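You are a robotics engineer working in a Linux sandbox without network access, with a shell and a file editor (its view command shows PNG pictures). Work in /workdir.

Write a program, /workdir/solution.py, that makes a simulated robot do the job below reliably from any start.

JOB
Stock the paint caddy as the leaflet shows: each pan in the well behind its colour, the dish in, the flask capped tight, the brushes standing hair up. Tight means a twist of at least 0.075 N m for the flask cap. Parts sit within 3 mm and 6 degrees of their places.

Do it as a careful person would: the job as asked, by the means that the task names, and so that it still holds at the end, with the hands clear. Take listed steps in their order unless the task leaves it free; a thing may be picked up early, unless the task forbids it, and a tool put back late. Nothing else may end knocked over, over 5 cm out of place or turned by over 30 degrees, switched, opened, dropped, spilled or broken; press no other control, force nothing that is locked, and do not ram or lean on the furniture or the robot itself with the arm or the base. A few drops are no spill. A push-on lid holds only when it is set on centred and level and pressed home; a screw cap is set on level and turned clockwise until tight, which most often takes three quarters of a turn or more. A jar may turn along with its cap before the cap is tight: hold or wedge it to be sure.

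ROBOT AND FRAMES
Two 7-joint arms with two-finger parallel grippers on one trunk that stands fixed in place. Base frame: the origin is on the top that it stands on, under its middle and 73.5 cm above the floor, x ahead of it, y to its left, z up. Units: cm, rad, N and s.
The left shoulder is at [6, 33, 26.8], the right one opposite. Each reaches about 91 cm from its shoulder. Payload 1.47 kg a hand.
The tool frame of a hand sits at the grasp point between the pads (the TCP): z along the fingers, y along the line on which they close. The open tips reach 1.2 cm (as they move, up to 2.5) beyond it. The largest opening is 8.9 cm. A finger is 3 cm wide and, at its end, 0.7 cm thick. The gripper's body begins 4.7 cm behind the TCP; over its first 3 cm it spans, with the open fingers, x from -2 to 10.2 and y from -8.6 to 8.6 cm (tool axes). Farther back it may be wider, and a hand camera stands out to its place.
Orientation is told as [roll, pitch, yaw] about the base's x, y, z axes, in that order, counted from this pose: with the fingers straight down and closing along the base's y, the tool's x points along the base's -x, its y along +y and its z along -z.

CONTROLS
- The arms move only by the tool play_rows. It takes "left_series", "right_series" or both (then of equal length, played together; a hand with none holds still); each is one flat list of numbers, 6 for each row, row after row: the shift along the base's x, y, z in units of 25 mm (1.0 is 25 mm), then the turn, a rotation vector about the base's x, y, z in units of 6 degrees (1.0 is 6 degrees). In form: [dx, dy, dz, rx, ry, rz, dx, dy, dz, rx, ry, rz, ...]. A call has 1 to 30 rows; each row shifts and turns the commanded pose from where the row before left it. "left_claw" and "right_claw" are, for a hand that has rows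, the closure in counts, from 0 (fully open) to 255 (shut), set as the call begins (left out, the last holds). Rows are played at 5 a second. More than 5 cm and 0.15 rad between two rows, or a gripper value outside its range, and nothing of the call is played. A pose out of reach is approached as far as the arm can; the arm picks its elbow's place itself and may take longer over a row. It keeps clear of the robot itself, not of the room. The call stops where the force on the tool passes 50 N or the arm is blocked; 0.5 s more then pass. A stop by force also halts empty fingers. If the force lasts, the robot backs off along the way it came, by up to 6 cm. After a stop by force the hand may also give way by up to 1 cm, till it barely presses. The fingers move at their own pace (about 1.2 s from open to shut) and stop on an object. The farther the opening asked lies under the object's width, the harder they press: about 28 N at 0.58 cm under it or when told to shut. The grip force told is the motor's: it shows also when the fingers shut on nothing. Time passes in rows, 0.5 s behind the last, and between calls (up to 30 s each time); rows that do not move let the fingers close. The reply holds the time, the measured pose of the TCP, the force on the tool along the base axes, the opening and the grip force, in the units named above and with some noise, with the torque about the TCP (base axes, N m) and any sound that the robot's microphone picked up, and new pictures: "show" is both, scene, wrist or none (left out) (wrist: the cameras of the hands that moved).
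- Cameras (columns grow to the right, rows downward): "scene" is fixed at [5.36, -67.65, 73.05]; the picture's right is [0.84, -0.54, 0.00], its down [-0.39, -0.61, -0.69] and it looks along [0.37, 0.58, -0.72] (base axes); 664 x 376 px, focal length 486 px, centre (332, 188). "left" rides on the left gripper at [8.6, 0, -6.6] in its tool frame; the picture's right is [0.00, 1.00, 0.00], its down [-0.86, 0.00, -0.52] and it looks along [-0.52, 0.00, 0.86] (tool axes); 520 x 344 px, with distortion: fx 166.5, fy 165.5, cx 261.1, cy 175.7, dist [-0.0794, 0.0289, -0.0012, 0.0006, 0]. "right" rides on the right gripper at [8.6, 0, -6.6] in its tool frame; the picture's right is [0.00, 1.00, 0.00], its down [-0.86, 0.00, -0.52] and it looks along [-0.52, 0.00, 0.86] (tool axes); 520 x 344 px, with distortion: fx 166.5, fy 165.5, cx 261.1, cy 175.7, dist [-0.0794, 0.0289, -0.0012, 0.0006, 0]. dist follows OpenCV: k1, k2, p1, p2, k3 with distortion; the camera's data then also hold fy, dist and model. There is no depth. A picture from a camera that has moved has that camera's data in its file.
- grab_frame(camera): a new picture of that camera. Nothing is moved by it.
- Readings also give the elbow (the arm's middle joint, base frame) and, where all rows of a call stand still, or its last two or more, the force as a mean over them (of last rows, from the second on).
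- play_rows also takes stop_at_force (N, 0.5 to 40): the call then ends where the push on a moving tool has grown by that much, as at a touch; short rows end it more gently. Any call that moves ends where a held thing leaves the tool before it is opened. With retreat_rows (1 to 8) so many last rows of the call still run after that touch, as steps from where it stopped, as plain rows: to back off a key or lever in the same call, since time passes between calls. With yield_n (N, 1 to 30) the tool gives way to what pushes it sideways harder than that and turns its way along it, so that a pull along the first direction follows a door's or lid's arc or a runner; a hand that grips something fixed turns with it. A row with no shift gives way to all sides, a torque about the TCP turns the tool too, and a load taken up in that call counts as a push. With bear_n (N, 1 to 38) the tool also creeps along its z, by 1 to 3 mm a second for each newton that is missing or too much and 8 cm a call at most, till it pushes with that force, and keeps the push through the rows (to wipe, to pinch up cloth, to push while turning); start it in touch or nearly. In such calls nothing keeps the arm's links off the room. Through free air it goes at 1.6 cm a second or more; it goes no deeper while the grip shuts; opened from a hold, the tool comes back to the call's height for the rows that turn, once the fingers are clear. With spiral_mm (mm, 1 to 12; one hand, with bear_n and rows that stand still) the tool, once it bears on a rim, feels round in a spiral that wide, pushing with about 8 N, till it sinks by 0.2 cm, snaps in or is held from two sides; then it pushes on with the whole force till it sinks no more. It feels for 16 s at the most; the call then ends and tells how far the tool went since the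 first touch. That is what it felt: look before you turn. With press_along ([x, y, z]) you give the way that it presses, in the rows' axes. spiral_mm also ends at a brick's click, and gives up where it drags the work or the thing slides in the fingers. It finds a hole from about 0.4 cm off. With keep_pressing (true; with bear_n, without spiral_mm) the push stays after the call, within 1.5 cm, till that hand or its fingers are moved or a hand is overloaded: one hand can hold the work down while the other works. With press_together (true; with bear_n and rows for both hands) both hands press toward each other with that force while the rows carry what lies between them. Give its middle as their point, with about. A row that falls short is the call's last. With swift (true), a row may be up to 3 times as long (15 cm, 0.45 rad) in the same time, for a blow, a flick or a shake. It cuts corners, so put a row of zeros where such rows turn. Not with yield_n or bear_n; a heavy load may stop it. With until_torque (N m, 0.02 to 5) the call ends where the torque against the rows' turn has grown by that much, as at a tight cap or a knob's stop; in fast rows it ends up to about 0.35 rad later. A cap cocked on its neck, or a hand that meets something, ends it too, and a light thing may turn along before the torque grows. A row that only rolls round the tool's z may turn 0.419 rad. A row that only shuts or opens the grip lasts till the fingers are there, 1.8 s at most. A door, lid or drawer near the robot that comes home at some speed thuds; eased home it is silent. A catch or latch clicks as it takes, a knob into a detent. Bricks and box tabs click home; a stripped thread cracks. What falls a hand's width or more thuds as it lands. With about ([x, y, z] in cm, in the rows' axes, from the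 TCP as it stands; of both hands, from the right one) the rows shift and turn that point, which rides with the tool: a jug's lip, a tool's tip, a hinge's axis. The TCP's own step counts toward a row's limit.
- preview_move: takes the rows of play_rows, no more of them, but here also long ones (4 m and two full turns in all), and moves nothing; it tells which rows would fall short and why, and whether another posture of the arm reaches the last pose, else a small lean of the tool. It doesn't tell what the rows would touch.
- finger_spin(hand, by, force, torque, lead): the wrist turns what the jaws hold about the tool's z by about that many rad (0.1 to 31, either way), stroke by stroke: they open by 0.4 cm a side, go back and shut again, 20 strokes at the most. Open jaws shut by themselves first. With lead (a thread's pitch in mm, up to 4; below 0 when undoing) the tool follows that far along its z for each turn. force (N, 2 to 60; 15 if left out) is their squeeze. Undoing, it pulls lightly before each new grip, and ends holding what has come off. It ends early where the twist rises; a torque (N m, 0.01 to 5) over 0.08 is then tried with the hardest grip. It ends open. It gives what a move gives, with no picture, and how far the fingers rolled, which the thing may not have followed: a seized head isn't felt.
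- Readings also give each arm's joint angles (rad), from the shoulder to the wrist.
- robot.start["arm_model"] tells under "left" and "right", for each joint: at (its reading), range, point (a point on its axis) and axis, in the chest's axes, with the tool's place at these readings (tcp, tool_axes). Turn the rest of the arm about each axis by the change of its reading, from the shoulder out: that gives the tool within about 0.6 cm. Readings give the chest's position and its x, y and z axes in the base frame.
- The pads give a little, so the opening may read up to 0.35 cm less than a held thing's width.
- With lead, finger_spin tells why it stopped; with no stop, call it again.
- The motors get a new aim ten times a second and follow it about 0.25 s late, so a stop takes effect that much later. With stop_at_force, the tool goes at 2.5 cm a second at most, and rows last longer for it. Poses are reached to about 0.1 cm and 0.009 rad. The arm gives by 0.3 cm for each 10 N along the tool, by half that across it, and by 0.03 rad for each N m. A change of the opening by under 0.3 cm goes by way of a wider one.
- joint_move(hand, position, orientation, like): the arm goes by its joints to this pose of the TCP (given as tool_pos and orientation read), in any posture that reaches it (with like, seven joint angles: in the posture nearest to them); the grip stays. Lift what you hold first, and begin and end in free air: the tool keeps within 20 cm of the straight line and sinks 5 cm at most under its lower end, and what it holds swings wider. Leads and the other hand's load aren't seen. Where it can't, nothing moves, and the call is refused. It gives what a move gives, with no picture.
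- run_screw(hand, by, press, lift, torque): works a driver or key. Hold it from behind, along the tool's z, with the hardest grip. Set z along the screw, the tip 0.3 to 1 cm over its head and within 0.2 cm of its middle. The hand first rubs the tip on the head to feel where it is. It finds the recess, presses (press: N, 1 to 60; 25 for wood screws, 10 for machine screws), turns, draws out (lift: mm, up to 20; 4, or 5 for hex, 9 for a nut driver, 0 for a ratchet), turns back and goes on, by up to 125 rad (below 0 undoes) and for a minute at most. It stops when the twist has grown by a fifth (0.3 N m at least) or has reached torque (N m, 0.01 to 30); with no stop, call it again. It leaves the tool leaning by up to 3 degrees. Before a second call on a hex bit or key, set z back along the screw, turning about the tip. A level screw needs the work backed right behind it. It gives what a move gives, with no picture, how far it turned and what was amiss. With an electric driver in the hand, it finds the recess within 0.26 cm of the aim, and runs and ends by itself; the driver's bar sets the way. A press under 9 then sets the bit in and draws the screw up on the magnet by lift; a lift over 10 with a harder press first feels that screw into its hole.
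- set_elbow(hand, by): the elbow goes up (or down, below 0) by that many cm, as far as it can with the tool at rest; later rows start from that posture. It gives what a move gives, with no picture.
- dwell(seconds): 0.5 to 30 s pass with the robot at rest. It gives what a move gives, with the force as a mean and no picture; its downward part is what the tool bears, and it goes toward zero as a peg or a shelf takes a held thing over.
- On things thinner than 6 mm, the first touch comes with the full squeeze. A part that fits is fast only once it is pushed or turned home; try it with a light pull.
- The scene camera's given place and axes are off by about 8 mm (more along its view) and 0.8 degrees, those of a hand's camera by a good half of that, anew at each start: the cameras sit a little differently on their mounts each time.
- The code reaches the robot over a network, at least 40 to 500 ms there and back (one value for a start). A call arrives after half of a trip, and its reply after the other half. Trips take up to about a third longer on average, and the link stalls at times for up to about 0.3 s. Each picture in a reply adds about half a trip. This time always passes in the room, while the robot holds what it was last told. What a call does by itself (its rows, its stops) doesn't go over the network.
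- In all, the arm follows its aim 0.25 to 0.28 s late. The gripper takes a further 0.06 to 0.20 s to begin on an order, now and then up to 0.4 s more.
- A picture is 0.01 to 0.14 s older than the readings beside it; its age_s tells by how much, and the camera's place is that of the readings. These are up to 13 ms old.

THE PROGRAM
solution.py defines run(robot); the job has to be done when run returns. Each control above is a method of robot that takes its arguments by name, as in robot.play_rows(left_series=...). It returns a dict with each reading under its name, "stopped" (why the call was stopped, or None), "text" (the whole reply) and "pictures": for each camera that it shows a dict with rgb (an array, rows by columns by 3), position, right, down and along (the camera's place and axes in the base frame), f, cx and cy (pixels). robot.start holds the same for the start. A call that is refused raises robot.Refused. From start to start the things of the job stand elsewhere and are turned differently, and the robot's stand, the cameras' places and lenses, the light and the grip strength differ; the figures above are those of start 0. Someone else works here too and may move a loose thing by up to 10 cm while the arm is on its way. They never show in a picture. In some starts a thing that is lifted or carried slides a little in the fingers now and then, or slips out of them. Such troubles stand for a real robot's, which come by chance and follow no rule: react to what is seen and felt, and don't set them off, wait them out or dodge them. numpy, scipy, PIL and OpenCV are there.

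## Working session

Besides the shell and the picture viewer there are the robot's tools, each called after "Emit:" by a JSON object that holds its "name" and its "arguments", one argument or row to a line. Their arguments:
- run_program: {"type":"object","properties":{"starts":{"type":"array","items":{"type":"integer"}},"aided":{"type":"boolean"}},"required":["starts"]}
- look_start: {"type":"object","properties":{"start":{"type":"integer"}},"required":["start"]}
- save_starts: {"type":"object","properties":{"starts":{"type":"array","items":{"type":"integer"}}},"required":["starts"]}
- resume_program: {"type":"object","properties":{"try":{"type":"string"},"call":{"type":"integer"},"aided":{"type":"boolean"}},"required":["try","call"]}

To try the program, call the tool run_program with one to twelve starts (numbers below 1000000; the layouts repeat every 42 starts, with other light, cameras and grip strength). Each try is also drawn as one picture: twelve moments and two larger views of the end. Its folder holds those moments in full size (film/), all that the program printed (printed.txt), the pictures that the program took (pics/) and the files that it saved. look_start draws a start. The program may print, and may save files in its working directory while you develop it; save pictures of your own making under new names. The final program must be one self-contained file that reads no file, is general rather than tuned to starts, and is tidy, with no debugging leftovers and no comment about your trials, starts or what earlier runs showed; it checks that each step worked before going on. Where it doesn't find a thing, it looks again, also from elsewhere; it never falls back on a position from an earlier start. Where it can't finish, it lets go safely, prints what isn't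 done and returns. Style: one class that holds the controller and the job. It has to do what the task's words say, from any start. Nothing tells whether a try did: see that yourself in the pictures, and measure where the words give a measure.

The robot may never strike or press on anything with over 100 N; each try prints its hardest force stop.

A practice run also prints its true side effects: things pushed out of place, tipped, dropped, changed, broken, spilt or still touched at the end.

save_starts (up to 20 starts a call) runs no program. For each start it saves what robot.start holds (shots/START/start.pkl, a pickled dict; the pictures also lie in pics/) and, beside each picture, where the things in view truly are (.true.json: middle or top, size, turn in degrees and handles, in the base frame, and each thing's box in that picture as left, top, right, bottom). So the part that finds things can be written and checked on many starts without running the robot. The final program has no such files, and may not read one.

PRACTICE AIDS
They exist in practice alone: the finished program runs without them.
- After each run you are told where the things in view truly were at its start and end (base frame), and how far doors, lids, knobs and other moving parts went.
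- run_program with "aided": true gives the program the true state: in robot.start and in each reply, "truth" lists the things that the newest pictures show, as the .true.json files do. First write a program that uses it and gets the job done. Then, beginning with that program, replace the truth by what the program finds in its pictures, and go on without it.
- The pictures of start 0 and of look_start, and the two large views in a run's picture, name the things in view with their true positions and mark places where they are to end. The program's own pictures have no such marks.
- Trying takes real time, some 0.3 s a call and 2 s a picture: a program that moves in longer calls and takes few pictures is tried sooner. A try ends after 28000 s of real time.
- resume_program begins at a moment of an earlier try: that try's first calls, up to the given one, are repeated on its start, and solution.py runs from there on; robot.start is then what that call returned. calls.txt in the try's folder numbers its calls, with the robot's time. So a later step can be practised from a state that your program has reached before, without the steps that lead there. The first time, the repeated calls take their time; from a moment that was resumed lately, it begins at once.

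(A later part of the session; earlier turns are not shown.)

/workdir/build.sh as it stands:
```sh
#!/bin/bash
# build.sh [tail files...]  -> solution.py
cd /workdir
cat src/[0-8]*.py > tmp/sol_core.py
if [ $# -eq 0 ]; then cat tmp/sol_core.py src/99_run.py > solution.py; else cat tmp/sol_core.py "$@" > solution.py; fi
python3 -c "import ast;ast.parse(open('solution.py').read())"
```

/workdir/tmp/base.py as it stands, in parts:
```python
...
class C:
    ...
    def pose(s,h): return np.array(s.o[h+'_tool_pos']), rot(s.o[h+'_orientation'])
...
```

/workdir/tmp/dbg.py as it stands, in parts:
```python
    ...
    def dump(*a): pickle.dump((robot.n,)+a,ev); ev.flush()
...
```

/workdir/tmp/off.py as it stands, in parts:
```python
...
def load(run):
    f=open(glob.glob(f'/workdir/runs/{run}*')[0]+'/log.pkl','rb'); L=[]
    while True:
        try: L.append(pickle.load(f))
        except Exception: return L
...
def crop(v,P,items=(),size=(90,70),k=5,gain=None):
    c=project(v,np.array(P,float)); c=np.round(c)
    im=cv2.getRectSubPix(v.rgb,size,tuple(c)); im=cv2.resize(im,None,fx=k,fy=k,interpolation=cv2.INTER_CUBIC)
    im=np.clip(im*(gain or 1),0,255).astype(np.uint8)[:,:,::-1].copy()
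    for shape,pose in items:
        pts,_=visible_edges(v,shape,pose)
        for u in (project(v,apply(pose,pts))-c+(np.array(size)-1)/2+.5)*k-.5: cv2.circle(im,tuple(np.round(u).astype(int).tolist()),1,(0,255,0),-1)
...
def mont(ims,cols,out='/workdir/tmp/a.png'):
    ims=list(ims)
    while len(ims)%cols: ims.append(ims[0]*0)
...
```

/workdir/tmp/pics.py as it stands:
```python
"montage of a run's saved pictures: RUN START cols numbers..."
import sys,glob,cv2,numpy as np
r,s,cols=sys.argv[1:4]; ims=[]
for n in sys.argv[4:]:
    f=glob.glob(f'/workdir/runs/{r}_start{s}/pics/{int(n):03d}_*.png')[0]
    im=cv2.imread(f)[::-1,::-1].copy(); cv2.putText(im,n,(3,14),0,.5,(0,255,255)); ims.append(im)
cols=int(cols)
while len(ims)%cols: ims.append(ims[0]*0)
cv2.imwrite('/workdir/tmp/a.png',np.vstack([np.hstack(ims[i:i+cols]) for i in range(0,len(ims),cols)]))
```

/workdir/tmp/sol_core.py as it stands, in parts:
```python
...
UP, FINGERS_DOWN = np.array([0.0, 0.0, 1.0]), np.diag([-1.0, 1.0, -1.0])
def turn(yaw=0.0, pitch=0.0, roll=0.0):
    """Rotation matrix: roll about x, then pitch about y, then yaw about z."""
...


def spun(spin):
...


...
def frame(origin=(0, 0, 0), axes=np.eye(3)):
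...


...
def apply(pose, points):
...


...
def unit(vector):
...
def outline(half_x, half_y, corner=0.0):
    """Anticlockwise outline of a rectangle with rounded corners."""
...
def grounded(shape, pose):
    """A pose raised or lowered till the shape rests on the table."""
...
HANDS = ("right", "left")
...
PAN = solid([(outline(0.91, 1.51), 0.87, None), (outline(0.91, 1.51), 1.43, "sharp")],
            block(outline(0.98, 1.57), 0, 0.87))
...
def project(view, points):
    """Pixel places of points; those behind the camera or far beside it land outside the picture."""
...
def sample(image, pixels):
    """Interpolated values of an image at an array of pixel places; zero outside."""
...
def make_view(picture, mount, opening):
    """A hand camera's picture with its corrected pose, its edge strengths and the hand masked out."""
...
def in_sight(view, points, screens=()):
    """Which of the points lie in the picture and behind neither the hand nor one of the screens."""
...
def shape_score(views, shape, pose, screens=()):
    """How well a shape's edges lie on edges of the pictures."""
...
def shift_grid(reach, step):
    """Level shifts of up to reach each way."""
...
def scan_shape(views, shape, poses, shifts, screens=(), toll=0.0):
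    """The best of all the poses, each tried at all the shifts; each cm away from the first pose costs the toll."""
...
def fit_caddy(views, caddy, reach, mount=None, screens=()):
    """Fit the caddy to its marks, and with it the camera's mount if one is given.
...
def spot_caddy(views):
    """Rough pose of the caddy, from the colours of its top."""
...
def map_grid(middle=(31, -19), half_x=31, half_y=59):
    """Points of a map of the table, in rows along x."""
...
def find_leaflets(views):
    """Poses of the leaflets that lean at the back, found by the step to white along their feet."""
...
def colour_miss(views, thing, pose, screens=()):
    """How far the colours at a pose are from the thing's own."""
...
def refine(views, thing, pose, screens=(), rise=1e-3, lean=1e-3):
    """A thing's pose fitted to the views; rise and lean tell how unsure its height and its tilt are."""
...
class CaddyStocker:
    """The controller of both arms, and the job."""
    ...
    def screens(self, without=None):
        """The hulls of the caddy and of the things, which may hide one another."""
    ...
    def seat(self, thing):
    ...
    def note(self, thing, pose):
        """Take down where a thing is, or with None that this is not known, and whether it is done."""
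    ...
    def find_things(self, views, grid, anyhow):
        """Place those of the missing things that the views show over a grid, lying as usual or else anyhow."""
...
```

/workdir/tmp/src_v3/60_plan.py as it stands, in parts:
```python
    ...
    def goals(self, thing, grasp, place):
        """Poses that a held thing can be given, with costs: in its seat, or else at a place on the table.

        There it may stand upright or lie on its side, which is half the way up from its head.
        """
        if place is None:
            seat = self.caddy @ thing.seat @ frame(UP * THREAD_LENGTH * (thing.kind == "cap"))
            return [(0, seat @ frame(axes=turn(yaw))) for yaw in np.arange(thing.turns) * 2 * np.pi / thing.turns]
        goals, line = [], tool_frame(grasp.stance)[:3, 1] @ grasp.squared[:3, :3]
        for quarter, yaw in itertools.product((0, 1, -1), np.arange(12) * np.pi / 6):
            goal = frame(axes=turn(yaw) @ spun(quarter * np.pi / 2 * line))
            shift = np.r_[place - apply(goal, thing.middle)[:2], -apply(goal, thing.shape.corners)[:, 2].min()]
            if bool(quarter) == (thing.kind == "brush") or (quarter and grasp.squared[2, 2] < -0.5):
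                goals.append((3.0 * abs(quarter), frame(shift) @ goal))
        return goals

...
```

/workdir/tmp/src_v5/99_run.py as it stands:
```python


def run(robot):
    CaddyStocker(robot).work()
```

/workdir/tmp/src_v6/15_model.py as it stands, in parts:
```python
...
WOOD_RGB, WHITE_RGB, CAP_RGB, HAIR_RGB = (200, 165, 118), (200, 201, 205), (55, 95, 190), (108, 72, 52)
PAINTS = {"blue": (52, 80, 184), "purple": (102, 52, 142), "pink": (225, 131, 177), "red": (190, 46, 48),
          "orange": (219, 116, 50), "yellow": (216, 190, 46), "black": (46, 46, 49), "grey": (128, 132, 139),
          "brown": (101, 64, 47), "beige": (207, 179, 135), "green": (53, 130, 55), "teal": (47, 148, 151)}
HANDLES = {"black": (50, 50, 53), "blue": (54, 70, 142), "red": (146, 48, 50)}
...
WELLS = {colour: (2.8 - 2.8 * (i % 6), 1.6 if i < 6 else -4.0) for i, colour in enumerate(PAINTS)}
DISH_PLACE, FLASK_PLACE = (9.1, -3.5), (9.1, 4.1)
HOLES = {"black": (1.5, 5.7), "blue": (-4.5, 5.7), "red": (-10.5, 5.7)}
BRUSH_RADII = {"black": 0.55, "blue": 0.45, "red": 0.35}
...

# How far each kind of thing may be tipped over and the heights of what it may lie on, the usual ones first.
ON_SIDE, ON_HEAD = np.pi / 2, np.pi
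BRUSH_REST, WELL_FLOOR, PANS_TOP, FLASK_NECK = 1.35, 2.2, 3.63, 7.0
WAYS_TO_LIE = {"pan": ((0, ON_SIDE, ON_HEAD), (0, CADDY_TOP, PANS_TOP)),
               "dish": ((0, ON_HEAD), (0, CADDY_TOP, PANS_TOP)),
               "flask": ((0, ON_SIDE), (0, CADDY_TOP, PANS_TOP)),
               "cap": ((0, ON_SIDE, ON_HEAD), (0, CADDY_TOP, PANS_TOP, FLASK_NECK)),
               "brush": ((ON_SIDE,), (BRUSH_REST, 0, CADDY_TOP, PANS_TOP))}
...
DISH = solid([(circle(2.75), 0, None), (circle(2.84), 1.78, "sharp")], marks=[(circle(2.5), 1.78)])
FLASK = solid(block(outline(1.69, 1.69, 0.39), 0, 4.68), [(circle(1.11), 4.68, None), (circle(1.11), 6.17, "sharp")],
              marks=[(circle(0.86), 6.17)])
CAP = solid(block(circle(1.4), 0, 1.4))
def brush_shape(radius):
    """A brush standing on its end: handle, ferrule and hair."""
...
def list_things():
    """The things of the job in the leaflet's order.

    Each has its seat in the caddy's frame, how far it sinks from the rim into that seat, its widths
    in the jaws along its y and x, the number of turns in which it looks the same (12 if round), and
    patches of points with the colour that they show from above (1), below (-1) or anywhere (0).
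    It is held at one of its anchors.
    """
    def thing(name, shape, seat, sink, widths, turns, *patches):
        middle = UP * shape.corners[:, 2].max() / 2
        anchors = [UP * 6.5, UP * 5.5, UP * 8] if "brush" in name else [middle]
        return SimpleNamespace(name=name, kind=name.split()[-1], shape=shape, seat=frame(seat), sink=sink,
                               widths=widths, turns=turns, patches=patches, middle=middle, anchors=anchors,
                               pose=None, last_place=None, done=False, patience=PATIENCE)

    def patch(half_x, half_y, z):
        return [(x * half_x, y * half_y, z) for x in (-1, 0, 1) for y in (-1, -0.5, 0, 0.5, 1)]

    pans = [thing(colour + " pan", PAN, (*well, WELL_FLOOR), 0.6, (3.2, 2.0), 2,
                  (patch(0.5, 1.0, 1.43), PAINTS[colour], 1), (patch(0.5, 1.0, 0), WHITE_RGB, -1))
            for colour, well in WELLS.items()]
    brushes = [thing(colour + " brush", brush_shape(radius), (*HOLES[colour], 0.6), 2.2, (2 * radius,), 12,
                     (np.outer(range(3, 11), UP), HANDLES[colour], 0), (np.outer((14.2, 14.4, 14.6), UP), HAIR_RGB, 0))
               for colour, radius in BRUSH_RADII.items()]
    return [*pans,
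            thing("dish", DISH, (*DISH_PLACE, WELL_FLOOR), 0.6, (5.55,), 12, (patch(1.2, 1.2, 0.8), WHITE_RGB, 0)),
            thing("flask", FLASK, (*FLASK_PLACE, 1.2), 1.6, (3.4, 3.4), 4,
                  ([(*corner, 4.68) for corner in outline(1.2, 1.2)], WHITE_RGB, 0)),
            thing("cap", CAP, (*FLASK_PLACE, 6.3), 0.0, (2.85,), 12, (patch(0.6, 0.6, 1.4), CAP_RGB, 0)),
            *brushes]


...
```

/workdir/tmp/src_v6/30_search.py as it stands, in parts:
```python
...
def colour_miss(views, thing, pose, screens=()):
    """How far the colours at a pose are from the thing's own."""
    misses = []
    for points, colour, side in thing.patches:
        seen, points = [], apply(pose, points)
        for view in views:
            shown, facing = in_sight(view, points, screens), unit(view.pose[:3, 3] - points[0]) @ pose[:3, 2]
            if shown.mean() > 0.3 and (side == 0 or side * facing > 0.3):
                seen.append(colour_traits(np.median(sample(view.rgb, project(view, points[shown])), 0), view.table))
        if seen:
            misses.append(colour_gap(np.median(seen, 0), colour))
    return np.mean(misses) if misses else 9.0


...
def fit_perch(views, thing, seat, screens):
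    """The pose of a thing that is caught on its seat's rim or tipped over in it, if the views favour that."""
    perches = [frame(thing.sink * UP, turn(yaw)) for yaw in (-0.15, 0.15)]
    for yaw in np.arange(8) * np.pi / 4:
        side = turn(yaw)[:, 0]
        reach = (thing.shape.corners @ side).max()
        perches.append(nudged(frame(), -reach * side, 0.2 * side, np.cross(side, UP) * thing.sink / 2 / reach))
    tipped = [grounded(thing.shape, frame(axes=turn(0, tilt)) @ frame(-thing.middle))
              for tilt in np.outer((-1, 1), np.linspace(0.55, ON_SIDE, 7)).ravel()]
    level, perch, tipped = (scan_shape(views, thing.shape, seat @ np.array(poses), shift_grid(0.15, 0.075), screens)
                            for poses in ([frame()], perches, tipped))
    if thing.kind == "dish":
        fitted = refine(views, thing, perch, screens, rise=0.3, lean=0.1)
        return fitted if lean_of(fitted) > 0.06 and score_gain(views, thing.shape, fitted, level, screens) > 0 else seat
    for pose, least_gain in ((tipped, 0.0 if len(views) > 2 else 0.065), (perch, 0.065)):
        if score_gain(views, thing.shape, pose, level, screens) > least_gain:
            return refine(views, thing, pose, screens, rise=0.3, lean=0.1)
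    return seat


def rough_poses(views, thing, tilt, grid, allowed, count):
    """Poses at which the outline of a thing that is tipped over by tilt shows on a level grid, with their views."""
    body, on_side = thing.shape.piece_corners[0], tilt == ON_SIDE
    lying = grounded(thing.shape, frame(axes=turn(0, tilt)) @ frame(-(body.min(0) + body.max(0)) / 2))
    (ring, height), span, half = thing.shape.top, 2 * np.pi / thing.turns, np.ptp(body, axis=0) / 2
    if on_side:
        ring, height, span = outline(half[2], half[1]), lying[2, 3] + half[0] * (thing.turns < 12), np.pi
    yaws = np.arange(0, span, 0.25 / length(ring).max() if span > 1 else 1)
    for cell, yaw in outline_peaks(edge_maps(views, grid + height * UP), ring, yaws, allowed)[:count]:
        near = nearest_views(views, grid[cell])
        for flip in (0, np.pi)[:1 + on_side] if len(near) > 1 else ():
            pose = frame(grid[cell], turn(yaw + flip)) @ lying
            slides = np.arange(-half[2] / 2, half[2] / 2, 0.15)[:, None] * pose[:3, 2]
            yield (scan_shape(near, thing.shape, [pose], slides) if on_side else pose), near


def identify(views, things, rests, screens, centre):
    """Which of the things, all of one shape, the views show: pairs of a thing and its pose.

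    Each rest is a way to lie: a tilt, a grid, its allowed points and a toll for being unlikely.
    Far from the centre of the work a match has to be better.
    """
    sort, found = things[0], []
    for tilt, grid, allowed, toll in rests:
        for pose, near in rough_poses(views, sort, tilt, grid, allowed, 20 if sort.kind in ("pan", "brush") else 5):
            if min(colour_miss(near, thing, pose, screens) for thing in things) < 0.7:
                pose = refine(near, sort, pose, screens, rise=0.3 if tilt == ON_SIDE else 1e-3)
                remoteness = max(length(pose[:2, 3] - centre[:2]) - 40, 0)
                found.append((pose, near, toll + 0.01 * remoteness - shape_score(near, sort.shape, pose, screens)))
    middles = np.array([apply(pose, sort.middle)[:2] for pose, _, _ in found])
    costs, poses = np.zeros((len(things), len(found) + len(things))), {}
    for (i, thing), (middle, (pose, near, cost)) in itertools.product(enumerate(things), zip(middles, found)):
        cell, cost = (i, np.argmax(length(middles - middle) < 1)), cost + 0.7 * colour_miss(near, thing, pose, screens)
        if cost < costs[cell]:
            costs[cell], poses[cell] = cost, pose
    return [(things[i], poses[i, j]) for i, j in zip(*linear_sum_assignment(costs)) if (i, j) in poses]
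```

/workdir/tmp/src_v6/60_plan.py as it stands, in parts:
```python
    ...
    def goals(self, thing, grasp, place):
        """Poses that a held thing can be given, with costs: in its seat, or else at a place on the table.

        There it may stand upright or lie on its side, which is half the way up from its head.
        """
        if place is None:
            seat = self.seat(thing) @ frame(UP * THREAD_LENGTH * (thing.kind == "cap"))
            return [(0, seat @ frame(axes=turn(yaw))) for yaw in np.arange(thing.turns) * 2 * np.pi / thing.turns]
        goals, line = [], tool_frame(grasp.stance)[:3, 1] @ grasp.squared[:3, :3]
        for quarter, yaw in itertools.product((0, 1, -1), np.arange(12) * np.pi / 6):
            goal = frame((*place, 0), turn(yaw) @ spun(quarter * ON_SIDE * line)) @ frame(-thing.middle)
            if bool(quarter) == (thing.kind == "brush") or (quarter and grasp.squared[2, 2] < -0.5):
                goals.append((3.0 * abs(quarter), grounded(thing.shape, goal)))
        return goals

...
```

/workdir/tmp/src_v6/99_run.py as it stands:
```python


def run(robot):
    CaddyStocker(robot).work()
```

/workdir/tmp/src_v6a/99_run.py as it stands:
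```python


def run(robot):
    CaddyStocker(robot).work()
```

```bash
cd /workdir; cat tmp/rec.py tmp/dbg.py tmp/main.py; ls runs/024_start175/pics | sed -n 30,120p | tr '\n' ' '; pgrep -af memlog
```

```text
class _Rec:
    """development only: records every call"""
    def __init__(s,r):
        import pickle; s.pk=pickle; s.n=0; s.truth=None; s.refused=None; s.last=None
        s.r=r; s.start=r.start; s.Refused=r.Refused; s.f=open('log.pkl','wb'); s.pk.dump(('start',{},r.start),s.f)
    def __getattr__(s,n):
        def call(**k):
            s.refused=None
            if s.n>=850: raise RuntimeError('call cap')
            try: o=getattr(s.r,n)(**k)
            except s.Refused as e: s.refused=str(e); print('   REFUSED',n,e); raise
            s.n+=1; s.last=(n,k); s.pk.dump((n,k,o),s.f); s.f.flush()
            if o.get('sound') or 'microphone' in o.get('text','') or 'heard' in o.get('text',''): print('   SOUND',s.n,[l for l in o['text'].split('\n') if 'sound' in l or 'heard' in l or 'microph' in l])
            if o.get('stopped') and not any(w in o['stopped'] for w in ('as much as was asked','sank and bears','twist at the wrist')): print('   STOP',s.n,n,o['stopped'])
            if n=='grab_frame': s.truth=o.get('truth')
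            return o
        return call


def instrument(robot,c):
    import pickle,traceback,time
    np.set_printoptions(suppress=True,precision=2,linewidth=250)
    ev=open('ev.pkl','wb'); last={}
    def P(*a): print('[%d %.0fs]'%(robot.n,c.readings['t']),*a)
    def pp(p): return None if p is None else (p[:3,3],round(float(np.degrees(heading(p[:,0]))),1),'tilt',round(float(np.degrees(lean_of(p))),1))
    def tr(name):
        T=robot.truth or []; key=name.replace(' pan',' paint pan')
        return [(t['centre'],t['yaw'],t['tilt']) for t in T if t['name'].endswith(key)]
    def hook(name,fn,pre=None):
        if not hasattr(c,name): return
        old=getattr(c,name)
        def new(*a,**k):
            if pre: pre(*a,**k)
            t=time.process_time(); r=old(*a,**k); last['dt']=time.process_time()-t
            try: fn(r,*a,**k)
            except Exception: traceback.print_exc()
            return r
        setattr(c,name,new)
    def dump(*a): pickle.dump((robot.n,)+a,ev); ev.flush()
    def snap(): return {t.name:(t.pose,t.done,t.last_place) for t in c.things}
    def state(tag='state'): dump(tag,c.caddy,c.leaflets,snap())
    hook('find_caddy',lambda r,h,**k:(P('CADDY',h,k,len(r),pp(c.caddy),c.arms[h].mount.round(3).tolist()),dump('calib',h,c.caddy,c.arms[h].mount)))
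    hook('survey',lambda r:(P('found; missing',[t.name for t in c.things if t.pose is None],'leaflets',[pp(p)[:2] for p in c.leaflets]),dump('things',{t.name:t.pose for t in c.things},c.leaflets)))
    def rv(r,spot=None):
        ch=[]
        for t in c.things:
            p,d,_=last['snap'][t.name]
            if (p is None)!=(t.pose is None) or d!=t.done or (p is not None and misfit(t,p,t.pose)>.5 and not d): ch.append((t.name,None if t.pose is None else (t.last_place,pp(t.pose)[1:]),t.done,tr(t.name)))
        P('REVIEW',spot,'changed',ch,'missing',[t.name for t in c.missing()],'dt %.1f'%last['dt']); state()
    hook('review',rv,lambda spot=None:(last.update(snap=snap()),dump('before',c.caddy,c.leaflets,snap(),spot)))
    hook('plan',lambda r,t,*a,**k:P('PLAN',t.name,None if r is None else (r[0],c.polar(r[0],r[1].stance),r[1].width,float(r[1].opening),'' if r[2] is None else ('STAGE',r[2])),'dt %.1f'%last['dt']))
    hook('travel',lambda r,h,t,*a:None if r else P('  travel FAILED',h,t,c.stance(h),c.readings['stopped'],robot.refused))
    def fa(r,v,t):
        p0=t.pose; p=p0 if r is None else r; sc=c.screens(t)
        if len(v)==1 or r is None: P('  again',t.name,'ok' if r is not None else 'LOST',len(v),apply(p,t.middle),'d',(p-p0)[:2,3],'sc %.2f miss %.2f'%(shape_score(v,t.shape,p,sc),colour_miss(v,t,p,sc)),tr(t.name)); dump('again',t.name,p0,r)
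    hook('find_again',fa)
    hook('pick',lambda r,h,t,g:None if r else P('  pick FAILED w',c.opening(h),c.tool(h)[:3,3],c.readings['stopped']))
    g=globals(); old_fit=g['fit_hold']
    def mh(v,t,h0,anchor,sideways):
        r=old_fit(v,t,h0,anchor,sideways); ac=np.cross(v.tool[:3,1],UP); pt=t.middle*(t.kind!='brush')
        d=apply(v.tool@r,pt)-apply(v.tool@h0,pt); a=spin_of(r[:3,:3]@h0[:3,:3].T)[1]; T=tr(t.name)
        e=(T[0][0]-apply(v.tool@r,t.middle)) if T else None
        P('  hold','A' if sideways else 'B',np.array([d@ac,d[2]]),'%.1f deg'%np.degrees(a),'sc %.2f'%shape_score([v],t.shape,v.tool@r),'' if e is None else ('true-est',np.array([e@ac,e@v.tool[:3,1],e[2]]),T[0][2])); dump('hold',t.name,h0,r,sideways)
        return r
    g['fit_hold']=mh
    hook('track_caddy',lambda r,*a:(P('  caddy',r if r else 'UNTRACKED',pp(c.caddy)[:2]) if not r or length((c.caddy-last.get('cad',c.caddy))[:2,3])>.08 else None,last.update(cad=c.caddy)))
    hook('lower',lambda r,h,s,d,a:P('  lower',r if r else 'FAILED','err',c.tool(h)[:3,3]-s[:3],'pitch %.2f'%s[3],'SPIRAL' if 'spiral_mm' in robot.last[1] else 'PRESS' if 'bear_n' in robot.last[1] else '',(c.readings['stopped'] or '')[32:70]))
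    hook('put',lambda r,h,*a:None if r else P('  put FAILED w',c.opening(h),c.readings['stopped']))
    hook('set_aside',lambda r,h:P('  SET ASIDE'))
    def mp(r,v,t,seat):
        if t.pose is None and r is None: return
        sc=c.screens(t)
        if len(v)==1 or r is not seat or t.pose is None: P('  placed',t.name,'True' if r is seat else 'UNSEATED' if r is None else 'PERCHED',len(v),'sc %.2f miss %.2f'%(shape_score(v,t.shape,seat,sc),colour_miss(v,t,seat,sc)),'seat',apply(seat,t.middle),tr(t.name))
        if len(v)==1: dump('placed',t.name,seat,r); state()
    hook('find_in_seat',mp)
    hook('tighten',lambda r,h,t:P('  tighten',r,c.readings['stopped'],c.readings.get('fingers rolled'),c.readings.get('strokes'),c.tool(h)[:3,3]))
    return P,tr,hook,dump,state


def run(robot):
    import traceback
    robot=_Rec(robot); c=CaddyStocker(robot); P,*_=instrument(robot,c)
    try: c.work()
    except Exception: traceback.print_exc(); P('CRASH')
    print(('.'*99+'\n')*25); P('END', 'done',sum(t.done for t in c.things))
047_right.png 055_left.json 055_left.png 060_left.json 060_left.png 065_left.json 065_left.png 071_left.json 071_left.png 074_left.json 074_left.png 078_left.json 078_left.png 081_left.json 081_left.png 085_left.json 085_left.png 095_right.json 095_right.png 099_right.json 099_right.png 103_right.json 103_right.png 110_right.json 110_right.png 117_right.json 117_right.png 121_right.json 121_right.png 125_right.json 125_right.png 132_right.json 132_right.png 139_right.json 139_right.png 144_right.json 144_right.png 148_right.json 148_right.png 155_right.json 155_right.png 158_right.json 158_right.png 161_right.json 161_right.png 165_right.json 165_right.png 169_right.json 169_right.png 172_right.json 172_right.png 176_right.json 176_right.png 179_right.json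 179_right.png 185_right.json 185_right.png 188_right.json 188_right.png 193_right.json 193_right.png 203_right.json 203_right.png 207_right.json 207_right.png 210_right.json 210_right.png 214_right.json 214_right.png 217_right.json 217_right.png 221_right.json 221_right.png 224_right.json 224_right.png 227_right.json 227_right.png 230_right.json 230_right.png 236_right.json 236_right.png 240_right.json 240_right.png 243_right.json 243_right.png 246_right.json 246_right.png 249_right.json 249_right.png 255_right.json 255_right.png 
```

```bash
cd /workdir; paste <(grep grab_frame runs/024_start175/calls.txt | cut -d' ' -f1) <(ls runs/024_start175/pics/*.png | xargs -n1 basename | grep -v '^000') | sed -n 18,62p | tr '\n' ';'; python3 tmp/pics.py 024 175 3 179 185 188 193 203 207 210 214 217
```

```text
62	078_left.png;65	081_left.png;68	085_left.png;76	095_right.png;79	099_right.png;83	103_right.png;89	110_right.png;95	117_right.png;98	121_right.png;102	125_right.png;108	132_right.png;114	139_right.png;119	144_right.png;122	148_right.png;128	155_right.png;131	158_right.png;134	161_right.png;137	165_right.png;140	169_right.png;143	172_right.png;146	176_right.png;149	179_right.png;154	185_right.png;157	188_right.png;161	193_right.png;170	203_right.png;174	207_right.png;177	210_right.png;180	214_right.png;183	217_right.png;186	221_right.png;189	224_right.png;192	227_right.png;195	230_right.png;200	236_right.png;204	240_right.png;207	243_right.png;210	246_right.png;213	249_right.png;218	255_right.png;225	262_left.png;229	267_left.png;233	271_left.png;237	275_left.png;242	281_right.png;
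```

View /workdir/tmp/a.png

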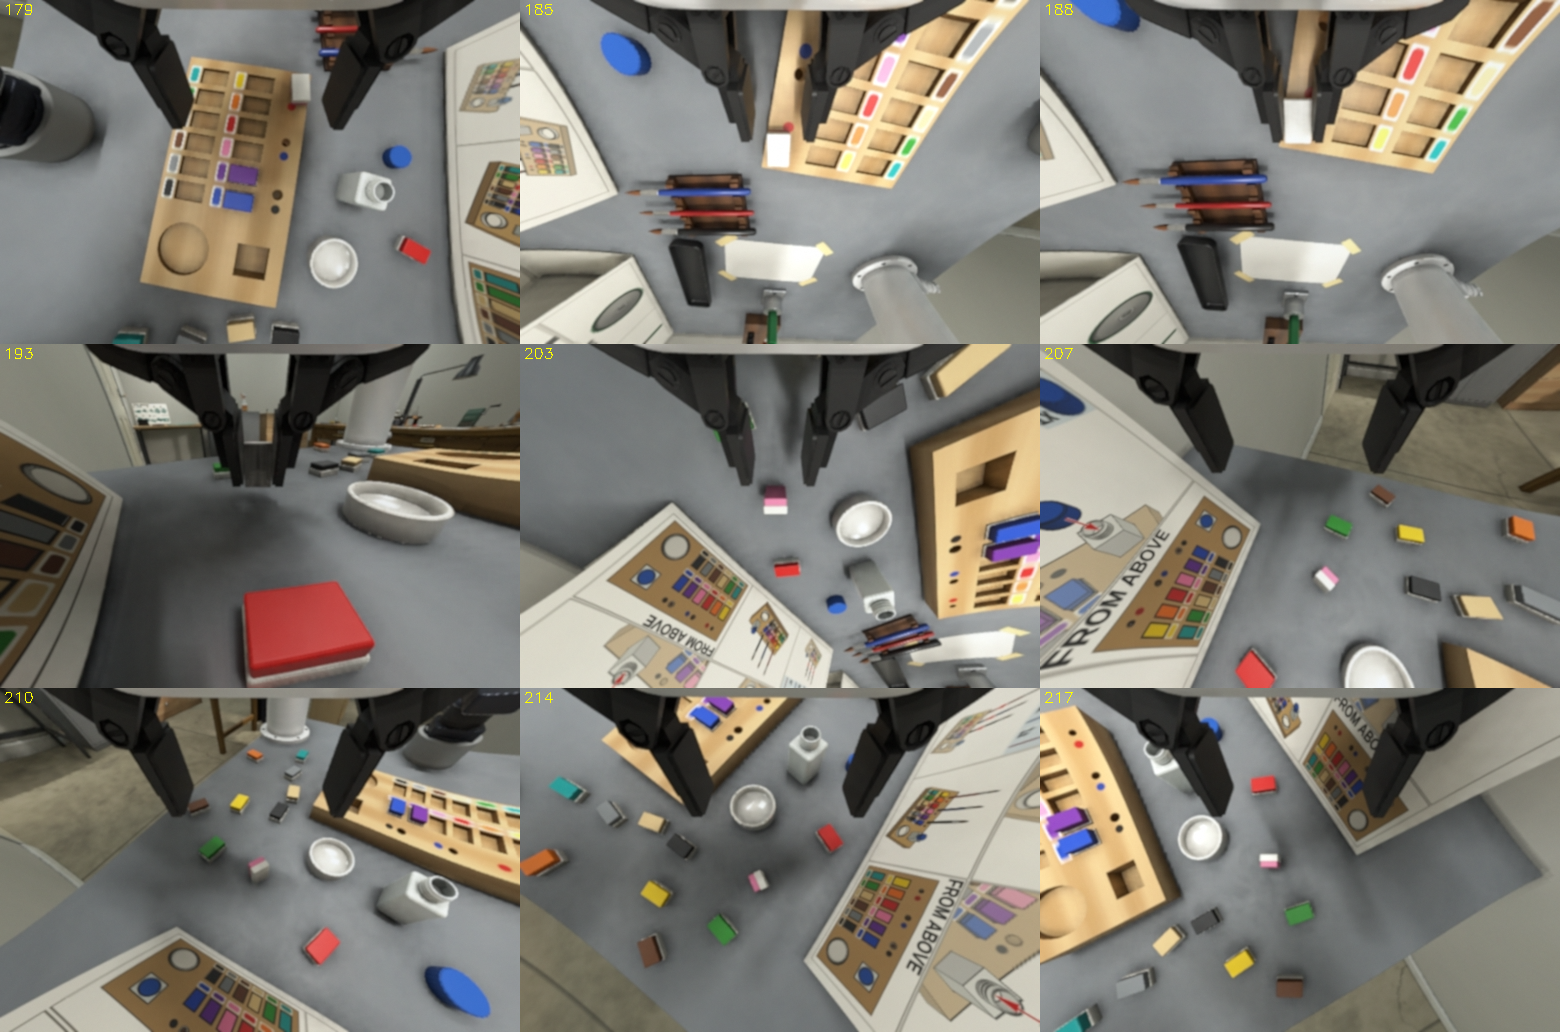

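```bash
cd /workdir; ls runs/024_start175/pics | head -30 | tr '\n' ' '; cat runs/024_start175/pics/203_right.json; echo; cat tmp/r1.py; cat tmp/s8.py | head -60; cat tmp/off.py | head -60
```

```text
000_left.json 000_left.png 000_right.json 000_right.png 000_scene.json 000_scene.png 006_right.json 006_right.png 009_right.json 009_right.png 013_right.json 013_right.png 016_right.json 016_right.png 020_right.json 020_right.png 024_right.json 024_right.png 027_right.json 027_right.png 031_right.json 031_right.png 036_right.json 036_right.png 039_right.json 039_right.png 043_right.json 043_right.png 047_right.json 047_right.png {"position": [40.95, -24.81, 15.53], "right": [0.8662, -0.4997, 0.0009], "down": [-0.4319, -0.7498, -0.5014], "along": [0.2512, 0.4339, -0.8653], "f": 166.5, "cx": 261.1, "cy": 175.7, "fy": 165.5, "dist": [-0.0794, 0.0289, -0.0012, 0.0006, 0], "model": "radial", "age_s": 0.037}
"regression of the first survey"
from v import *
import time, sol_core as S
def setup(r,s):
    L,E,m,G=light(r,s)
    class R: start=L[0][2]
    c=CaddyStocker(R); e=[e for e in E if e[1]=='things'][0]; c.leaflets=e[3]; c.caddy=[e for e in E if e[1]=='calib'][1][3]
    return c,L,E,m,G,e
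if __name__=='__main__':
  for a in sys.argv[1:]:
    r,s=a.split('_'); c,L,E,m,G,e=setup(r,s); vs=[view_at(L,i,m) for i in G if i<=e[0]]
    t0=time.time(); c.find_things(vs,map_grid(),False); dt=time.time()-t0
    d={t.name:(None if t.pose is None or e[2][t.name] is None else round(misfit(t,t.pose,e[2][t.name]),2)) for t in c.things}
    sc=[]
    for t in c.things:
        if t.pose is not None:
            near=nearest_views(vs,t.last_place); sc.append((round(float(shape_score(near,t.shape,t.pose,c.screens(t))-.7*colour_miss(near,t,t.pose,c.screens(t))),2),t.name))
    print(a,'%.0fs'%dt,'diff',{k:v and float(v) for k,v in d.items() if v is None or v>.15},'worst',sorted(sc)[:4],flush=True)
    T=[v for k,v in truth(int(s)).items() if 'brush' in k]; t=c.things[-1]
    if T: print('   red brush err new',(t.last_place-T[0]['centre'])@t.pose[:3,:3],'old',(apply(e[2][t.name],t.middle)-T[0]['centre'])@t.pose[:3,:3])
"find_in_seat on recorded views"
from r1 import *
for a in sys.argv[1:]:
    r,s=a.split('_'); c,L,E,m,G,e=setup(r,s); cnt=0; out=[]
    for i,ev in enumerate(E):
        end=next((x for x in E[i+1:] if x[1]=='state'),None)
        if end is None: break
        c.caddy=end[2]
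        if ev[1]=='before' and ev[5] is not None and c.on_caddy(np.array(ev[5])):
            cnt+=1
            if cnt>2: continue
            idx=[g for g in G if ev[0]<g<=end[0]][:4]
        elif ev[1]=='placed' and ev[0]<520: idx=[ev[0]]
        else: continue
        vs=[view_at(L,g,m) for g in idx]; tru={t['name']:t for v in vs for t in v.truth or []}; st={}
        for t in c.things:
            k=[x for n,x in tru.items() if n.endswith(t.name.replace(' pan',' paint pan'))]
            seat=c.seat(t); st[t.name]=k[0]['tilt'] if k and length(np.array(k[0]['centre'])-apply(seat,t.middle))<.8 else None
            t.done=bool(st[t.name] is not None or end[4][t.name][1]); t.pose=seat if t.done else None; t.last_place=apply(seat,t.middle)
        for t in c.things:
            if len(vs)==1 and t.name!=ev[2]: continue
            near=nearest_views(vs,t.last_place)
            if not near: continue
            seat=c.seat(t); p=c.find_in_seat(near,t,seat); res='seat' if p is seat else 'none' if p is None else 'perch'
            exp='none' if not t.done else 'perch' if (st[t.name] or 0)>3 and t.kind!='brush' else 'seat'
            out.append(res==exp)
            if res!=exp: print('  ',s,ev[0],len(vs),t.name,'exp',exp,'got',res,st[t.name],flush=True)
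    print(a,sum(out),len(out),flush=True)
import sys,pickle,glob,json; sys.path.insert(0,'/workdir/tmp')
from sol_core import *
np.set_printoptions(suppress=True,precision=3,linewidth=200)
def load(run):
    f=open(glob.glob(f'/workdir/runs/{run}*')[0]+'/log.pkl','rb'); L=[]
    while True:
        try: L.append(pickle.load(f))
        except Exception: return L
def views_of(L,mounts=None):
    V=[]; rd=L[0][2]
    for i,(n,k,o) in enumerate(L):
        if 'left_tool_pos' in o: rd=o
        if n=='grab_frame':
            h=k['camera']; v=make_view(o['pictures'][h],np.zeros(6) if mounts is None else mounts[h],rd[h+'_gripper_width']); v.hand=h; v.n=i; v.truth=o.get('truth'); v.w=rd[h+'_gripper_width']; V.append(v)
    return V
def crop(v,P,items=(),size=(90,70),k=5,gain=None):
    c=project(v,np.array(P,float)); c=np.round(c)
    im=cv2.getRectSubPix(v.rgb,size,tuple(c)); im=cv2.resize(im,None,fx=k,fy=k,interpolation=cv2.INTER_CUBIC)
    im=np.clip(im*(gain or 1),0,255).astype(np.uint8)[:,:,::-1].copy()
    for shape,pose in items:
        pts,_=visible_edges(v,shape,pose)
        for u in (project(v,apply(pose,pts))-c+(np.array(size)-1)/2+.5)*k-.5: cv2.circle(im,tuple(np.round(u).astype(int).tolist()),1,(0,255,0),-1)
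    im=im[::-1,::-1].copy(); cv2.putText(im,str(v.n),(3,14),0,.5,(0,255,255)); return im
def mont(ims,cols,out='/workdir/tmp/a.png'):
    ims=list(ims)
    while len(ims)%cols: ims.append(ims[0]*0)
    cv2.imwrite(out,np.vstack([np.hstack(ims[i:i+cols]) for i in range(0,len(ims),cols)]))
def sc(items,mk):
    t=[]
    for v,pose in items:
        p,n=visible_edges(v,mk,pose); a,b=edge_strength(v,project(v,apply(pose,p)),n); t.append(a/(a+.15))
    return np.concatenate(t).mean()
def fitd(groups,mk,d0,s=.05,n=900,z=0):
    "groups: [(views,(x,y,yaw))]"
    k=len(groups)*3
    def poses(x): return [frame((x[3*i],x[3*i+1],z),turn(x[3*i+2])) for i in range(len(groups))]
    def f(x): return -sc([(v,P) for (vs,_),P in zip(groups,poses(x)) for v in vs],mk(*x[k:]))
    x=np.r_[np.concatenate([g[1] for g in groups]),d0]; best=f(x); rng=np.random.default_rng(0)
    for it in range(n):
        y=x.copy(); i=rng.integers(len(x),size=2); y[i]+=rng.normal(size=2)*s*(1-it/n/1.1)*np.where((i%3==2)&(i<k),.3,1); v=f(y)
        if v<best: best,x=v,y
    print(x,best); return mk(*x[k:]),poses(x)
def truth(s):
    T={}
    for f in sorted(glob.glob(f'/workdir/shots/{s%42}/pics/*.true.json')):
        d=json.load(open(f)); d=d if isinstance(d,list) else d.get('things',d)
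        for t in d: T[t['name']]=t
    return T
def loadrun(r,s):
    d=f'/workdir/runs/{r}_start{s}'; L=load(f'{r}_start{s}/'[:-1]+'') if 0 else None
    f=open(d+'/log.pkl','rb'); L=[]
    while True:
        try: L.append(pickle.load(f))
        except Exception: break
    return L,d
class LazyViews(list):
    pass
def view_at(L,i,mounts):
    rd=next(o for n,k,o in L[i::-1] if 'left_tool_pos' in o); n,k,o=L[i]; h=k['camera']
    v=make_view(o['pictures'][h],mounts[h],rd[h+'_gripper_width']); v.hand=h; v.n=i; v.truth=o.get('truth'); v.w=rd[h+'_gripper_width']; return v
```

```bash
cd /workdir; cat > tmp/raw.py <<'EOF'
"views from the saved pictures of a clean run"
from off import *
import os
def rawview(run,n,mounts,w=8.89):
    f=glob.glob(f'/workdir/runs/{run}/pics/{n:03d}_*.json')[0]; p=json.load(open(f)); p['rgb']=cv2.imread(f[:-4]+'png')[:,:,::-1]
    h=f.split('_')[-1][:-5]; v=make_view(p,mounts[h],w); v.n=n; v.hand=h; return v
def numbers(run): return sorted({int(os.path.basename(f)[:3]) for f in glob.glob(f'/workdir/runs/{run}/pics/*.png')})[1:]
def rawsetup(run):
    cache=f'/workdir/tmp/raw_{run}.pkl'; s=int(run.split('start')[1])
    class R: start=pickle.load(open(f'/workdir/shots/{s%42}/start.pkl','rb'))
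    c=CaddyStocker(R); N=numbers(run)
    if not os.path.exists(cache):
        m={h:np.zeros(6) for h in HANDS}; c.caddy=spot_caddy([rawview(run,n,m) for n in N[:8]])
        for h,ns in (('right',N[8:12]),('left',N[12:16])):
            vs=[rawview(run,n,m) for n in ns]; mount=np.zeros(6)
            for reach in (1.3,.6,.3): c.caddy,mount,a,e=fit_caddy(vs,c.caddy,reach,mount)
            m[h]=mount; print(h,a,e,mount)
        vs=[rawview(run,n,m) for n in N[:20]]; c.leaflets=find_leaflets(vs); c.find_things(vs,map_grid(),False)
        pickle.dump((m,c.caddy,c.leaflets,{t.name:t.pose for t in c.things}),open(cache,'wb'))
    m,c.caddy,c.leaflets,P=pickle.load(open(cache,'rb'))
    for t in c.things: c.note(t,P[t.name])
    c.bare_places=[t.last_place[:2] for t in c.things if t.pose is not None and t.kind!='brush']
    return c,m,N
EOF
cat > tmp/e1.py <<'EOF'
from raw import *
run='024_start175'; c,m,N=rawsetup(run); T={t.name:t for t in c.things}
for n in ('blue pan','purple pan'): c.note(T[n],c.seat(T[n]))
t=T['pink pan']; c.note(t,None); sc_=c.screens()
vs=[rawview(run,n,m) for n in (207,210,214,217)]; v1=rawview(run,203,m,3.4)
poses=[grounded(PAN,frame((44.6,-18.9,0),turn(y,0,np.pi/2))@frame(-t.middle)) for y in np.arange(0,6.28,.1)]
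p=refine(vs,t,scan_shape(vs,PAN,poses,shift_grid(.6,.1),sc_),sc_)
print(p,apply(p,t.middle),shape_score(vs,PAN,p,sc_),colour_miss(vs,t,p,sc_))
for v in vs+[v1]:
    print(v.n,'%.2f %.2f'%(shape_score([v],PAN,p,sc_),colour_miss([v],t,p,sc_)),'facing %.2f'%(unit(v.pose[:3,3]-apply(p,t.middle))@p[:3,2]),
       np.median(sample(v.rgb,project(v,apply(p,t.patches[0][0]))),0),np.median(sample(v.rgb,project(v,apply(p,t.patches[1][0]))),0),v.table)
mont([crop(v,apply(p,t.middle),[(PAN,p)],(60,60),5) for v in vs+[v1]]+[crop(v,apply(p,t.middle),[],(60,60),5) for v in vs+[v1]],5)
EOF
cd tmp; ../build.sh; time python3 e1.py
```

```text
right 56 62 [-0.06  -0.208  0.375 -0.002  0.002 -0.006]
left 66 68 [ 0.453 -0.151  0.396  0.002  0.004 -0.002]
[[  0.873   0.     -0.488  44.967]
 [ -0.488   0.     -0.873 -18.252]
 [ -0.      1.      0.      1.57 ]
 [  0.      0.      0.      1.   ]] [ 44.618 -18.876   1.57 ] 0.336779080717278 0.4369222255787404
207 0.36 9.00 facing -0.21 [233. 161. 192.] [119. 118. 111.] [115. 118. 118.]
210 0.25 0.44 facing -0.37 [161. 134. 130.] [94. 91. 83.] [120. 123. 122.]
214 0.46 9.00 facing -0.10 [176. 106. 131.] [91. 91. 82.] [105. 107. 107.]
217 0.27 9.00 facing 0.07 [163. 109. 128.] [213. 215. 208.] [122. 125. 125.]
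203 0.47 0.59 facing 0.43 [86. 49. 62.] [242. 195. 204.] [137. 141. 141.]
real	0m39.786s
user	0m43.328s
sys	0m1.010s
```

View /workdir/tmp/a.png

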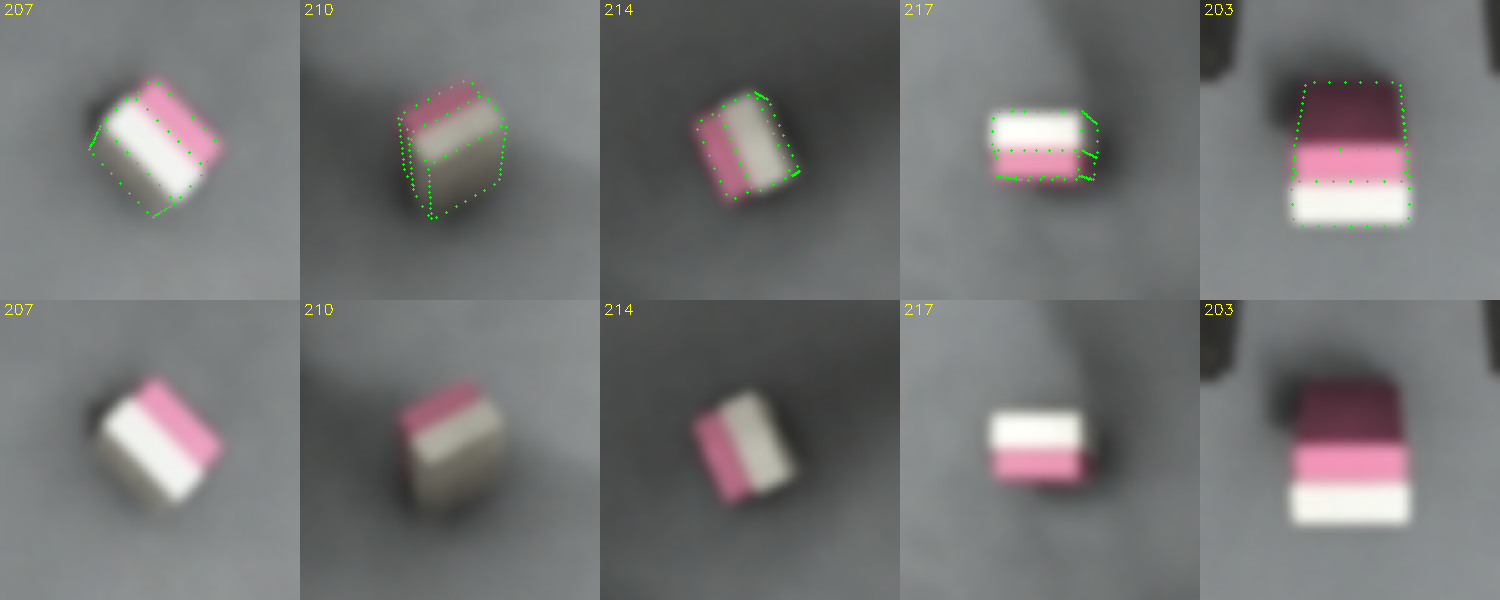

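```bash
cd /workdir; python3 - <<'EOF'
import re
def sub(f,a,b):
    s=open(f).read(); assert s.count(a)==1,(f,a,s.count(a)); open(f,'w').write(s.replace(a,b))
f='src/15_model.py'
sub(f,'''# How far each kind of thing may be tipped over and the heights of what it may lie on, the usual ones first.
ON_SIDE, ON_HEAD = np.pi / 2, np.pi
''','''# How each kind of thing may be tipped over (pitch, roll) and the heights of what it may lie on, the usual ones first.
UPRIGHT, ON_SIDE, ON_END, ON_HEAD = (0, 0), (np.pi / 2, 0), (0, np.pi / 2), (np.pi, 0)
''')
sub(f,'''{"pan": ((0, ON_SIDE, ON_HEAD)''','''{"pan": ((UPRIGHT, ON_SIDE, ON_END, ON_HEAD)''')
sub(f,'''"dish": ((0, ON_HEAD)''','''"dish": ((UPRIGHT, ON_HEAD)''')
sub(f,'''"flask": ((0, ON_SIDE)''','''"flask": ((UPRIGHT, ON_SIDE)''')
sub(f,'''"cap": ((0, ON_SIDE, ON_HEAD)''','''"cap": ((UPRIGHT, ON_SIDE, ON_HEAD)''')
sub(f,'''    patches of points with the colour that they show from above (1), below (-1) or anywhere (0).
    It is held at one of its anchors.''','''    patches of points with their colour and the way that they face, or None if they show from anywhere.
    It is held at one of its anchors.''')
sub(f,'''    pans = [thing(colour + " pan", PAN, (*well, WELL_FLOOR), 0.6, (3.2, 2.0), 2,
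                  (patch(0.5, 1.0, 1.43), PAINTS[colour], 1), (patch(0.5, 1.0, 0), WHITE_RGB, -1))
            for colour, well in WELLS.items()]
    brushes = [thing(colour + " brush", brush_shape(radius), (*HOLES[colour], 0.6), 2.2, (2 * radius,), 12,
                     (np.outer(range(3, 11), UP), HANDLES[colour], 0), (np.outer((14.2, 14.4, 14.6), UP), HAIR_RGB, 0))
               for colour, radius in BRUSH_RADII.items()]
    return [*pans,
            thing("dish", DISH, (*DISH_PLACE, WELL_FLOOR), 0.6, (5.55,), 12, (patch(1.2, 1.2, 0.8), WHITE_RGB, 0)),
            thing("flask", FLASK, (*FLASK_PLACE, 1.2), 1.6, (3.4, 3.4), 4,
                  ([(*corner, 4.68) for corner in outline(1.2, 1.2)], WHITE_RGB, 0)),
            thing("cap", CAP, (*FLASK_PLACE, 6.3), 0.0, (2.85,), 12, (patch(0.6, 0.6, 1.4), CAP_RGB, 0)),
''','''    def band(half_x, half_y, z, colour):
        return [(np.outer((-0.5, 0, 0.5), np.cross(UP, side)) + side * (half_x, half_y, 0) + z * UP, colour, side)
                for side in np.array([(1, 0, 0), (0, 1, 0), (-1, 0, 0), (0, -1, 0)])]

    pans = [thing(colour + " pan", PAN, (*well, WELL_FLOOR), 0.6, (3.2, 2.0), 2,
                  (patch(0.5, 1.0, 1.43), PAINTS[colour], UP), (patch(0.5, 1.0, 0), WHITE_RGB, -UP),
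                  *band(0.91, 1.51, 1.15, PAINTS[colour]), *band(0.98, 1.57, 0.43, WHITE_RGB))
            for colour, well in WELLS.items()]
    brushes = [thing(colour + " brush", brush_shape(radius), (*HOLES[colour], 0.6), 2.2, (2 * radius,), 12,
                     (np.outer(range(3, 11), UP), HANDLES[colour], None),
                     (np.outer((14.2, 14.4, 14.6), UP), HAIR_RGB, None))
               for colour, radius in BRUSH_RADII.items()]
    return [*pans,
            thing("dish", DISH, (*DISH_PLACE, WELL_FLOOR), 0.6, (5.55,), 12, (patch(1.2, 1.2, 0.8), WHITE_RGB, None)),
            thing("flask", FLASK, (*FLASK_PLACE, 1.2), 1.6, (3.4, 3.4), 4,
                  ([(*corner, 4.68) for corner in outline(1.2, 1.2)], WHITE_RGB, None)),
            thing("cap", CAP, (*FLASK_PLACE, 6.3), 0.0, (2.85,), 12, (patch(0.6, 0.6, 1.4), CAP_RGB, None)),
''')
f='src/30_search.py'
sub(f,'''    """How far the colours at a pose are from the thing's own."""
    misses = []
    for points, colour, side in thing.patches:
        seen, points = [], apply(pose, points)
        for view in views:
            shown, facing = in_sight(view, points, screens), unit(view.pose[:3, 3] - points[0]) @ pose[:3, 2]
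            if shown.mean() > 0.3 and (side == 0 or side * facing > 0.3):
''','''    """How far the colours at a pose are from the thing's own; faces that do not look up are too dark to tell."""
    misses = []
    for points, colour, face in thing.patches:
        seen, points = [], apply(pose, points)
        for view in views if face is None or pose[2, :3] @ face > 0.55 else ():
            shown, sight = in_sight(view, points, screens), unit(view.pose[:3, 3] - points[0])
            if shown.mean() > 0.3 and (face is None or sight @ pose[:3, :3] @ face > 0.3):
''')
sub(f,"np.linspace(0.55, ON_SIDE, 7)","np.linspace(0.55, np.pi / 2, 7)")
sub(f,'''    body, on_side = thing.shape.piece_corners[0], tilt == ON_SIDE
    lying = grounded(thing.shape, frame(axes=turn(0, tilt)) @ frame(-(body.min(0) + body.max(0)) / 2))
    (ring, height), span, half = thing.shape.top, 2 * np.pi / thing.turns, np.ptp(body, axis=0) / 2
    if on_side:
        ring, height, span = outline(half[2], half[1]), lying[2, 3] + half[0] * (thing.turns < 12), np.pi
''','''    body = thing.shape.corners if thing.kind == "pan" else thing.shape.piece_corners[0]
    lying = grounded(thing.shape, frame(axes=turn(0, *tilt)) @ frame(-(body.min(0) + body.max(0)) / 2))
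    (ring, height), span, half = thing.shape.top, 2 * np.pi / thing.turns, np.ptp(body, axis=0) / 2
    toppled = tilt in (ON_SIDE, ON_END)
    if toppled:
        half_x, half_y, half_z = abs(lying[:3, :3]) @ half
        ring, height, span = outline(half_x, half_y), half_z * (2 if thing.turns < 12 else 1), np.pi
''')
sub(f,"[:1 + on_side]","[:1 + toppled]")
sub(f,"if on_side else pose","if toppled else pose")
sub(f,"rise=0.3 if tilt == ON_SIDE else 1e-3","rise=0.3 if tilt in (ON_SIDE, ON_END) else 1e-3")
sub('src/60_plan.py',"spun(quarter * ON_SIDE * line)","spun(quarter * np.pi / 2 * line)")
EOF
./build.sh; grep -lE "REVIEW.*pan.*'tilt', (8[0-9]|9[0-9]|1[0-9][0-9])" runs/*/printed.txt; grep -hE "REVIEW.*pan.*'tilt', (8[0-9]|9[0-9]|1[0-9][0-9])" runs/*/printed.txt | sed 's/array(//g' | cut -c1-260; cat tmp/t1.py tmp/t3.py | head -80
```

```text
from v import *
r,s=sys.argv[1:3]; L,E,m,G=light(r,s); a,b=map(int,sys.argv[3:5]); texts(L,a,b)
for i in map(int,sys.argv[5:]): print(L[i][2]['text'])
from r1 import *
r,s=sys.argv[1:3]; name=sys.argv[3]; L,E,m,G=light(r,s); out=[]
for g in G:
    for t in L[g][2].get('truth') or []:
        if name in t['name'] and (not out or out[-1][1:]!=(t['centre'],t['yaw'],t['tilt'])): out.append((g,t['centre'],t['yaw'],t['tilt']))
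print(out)
P=np.array(out[-1][1]); mont([crop(view_at(L,int(i),m),P,size=(150,120),k=3) for i in sys.argv[4:]],4)
print([g for g in G if g>440])
```

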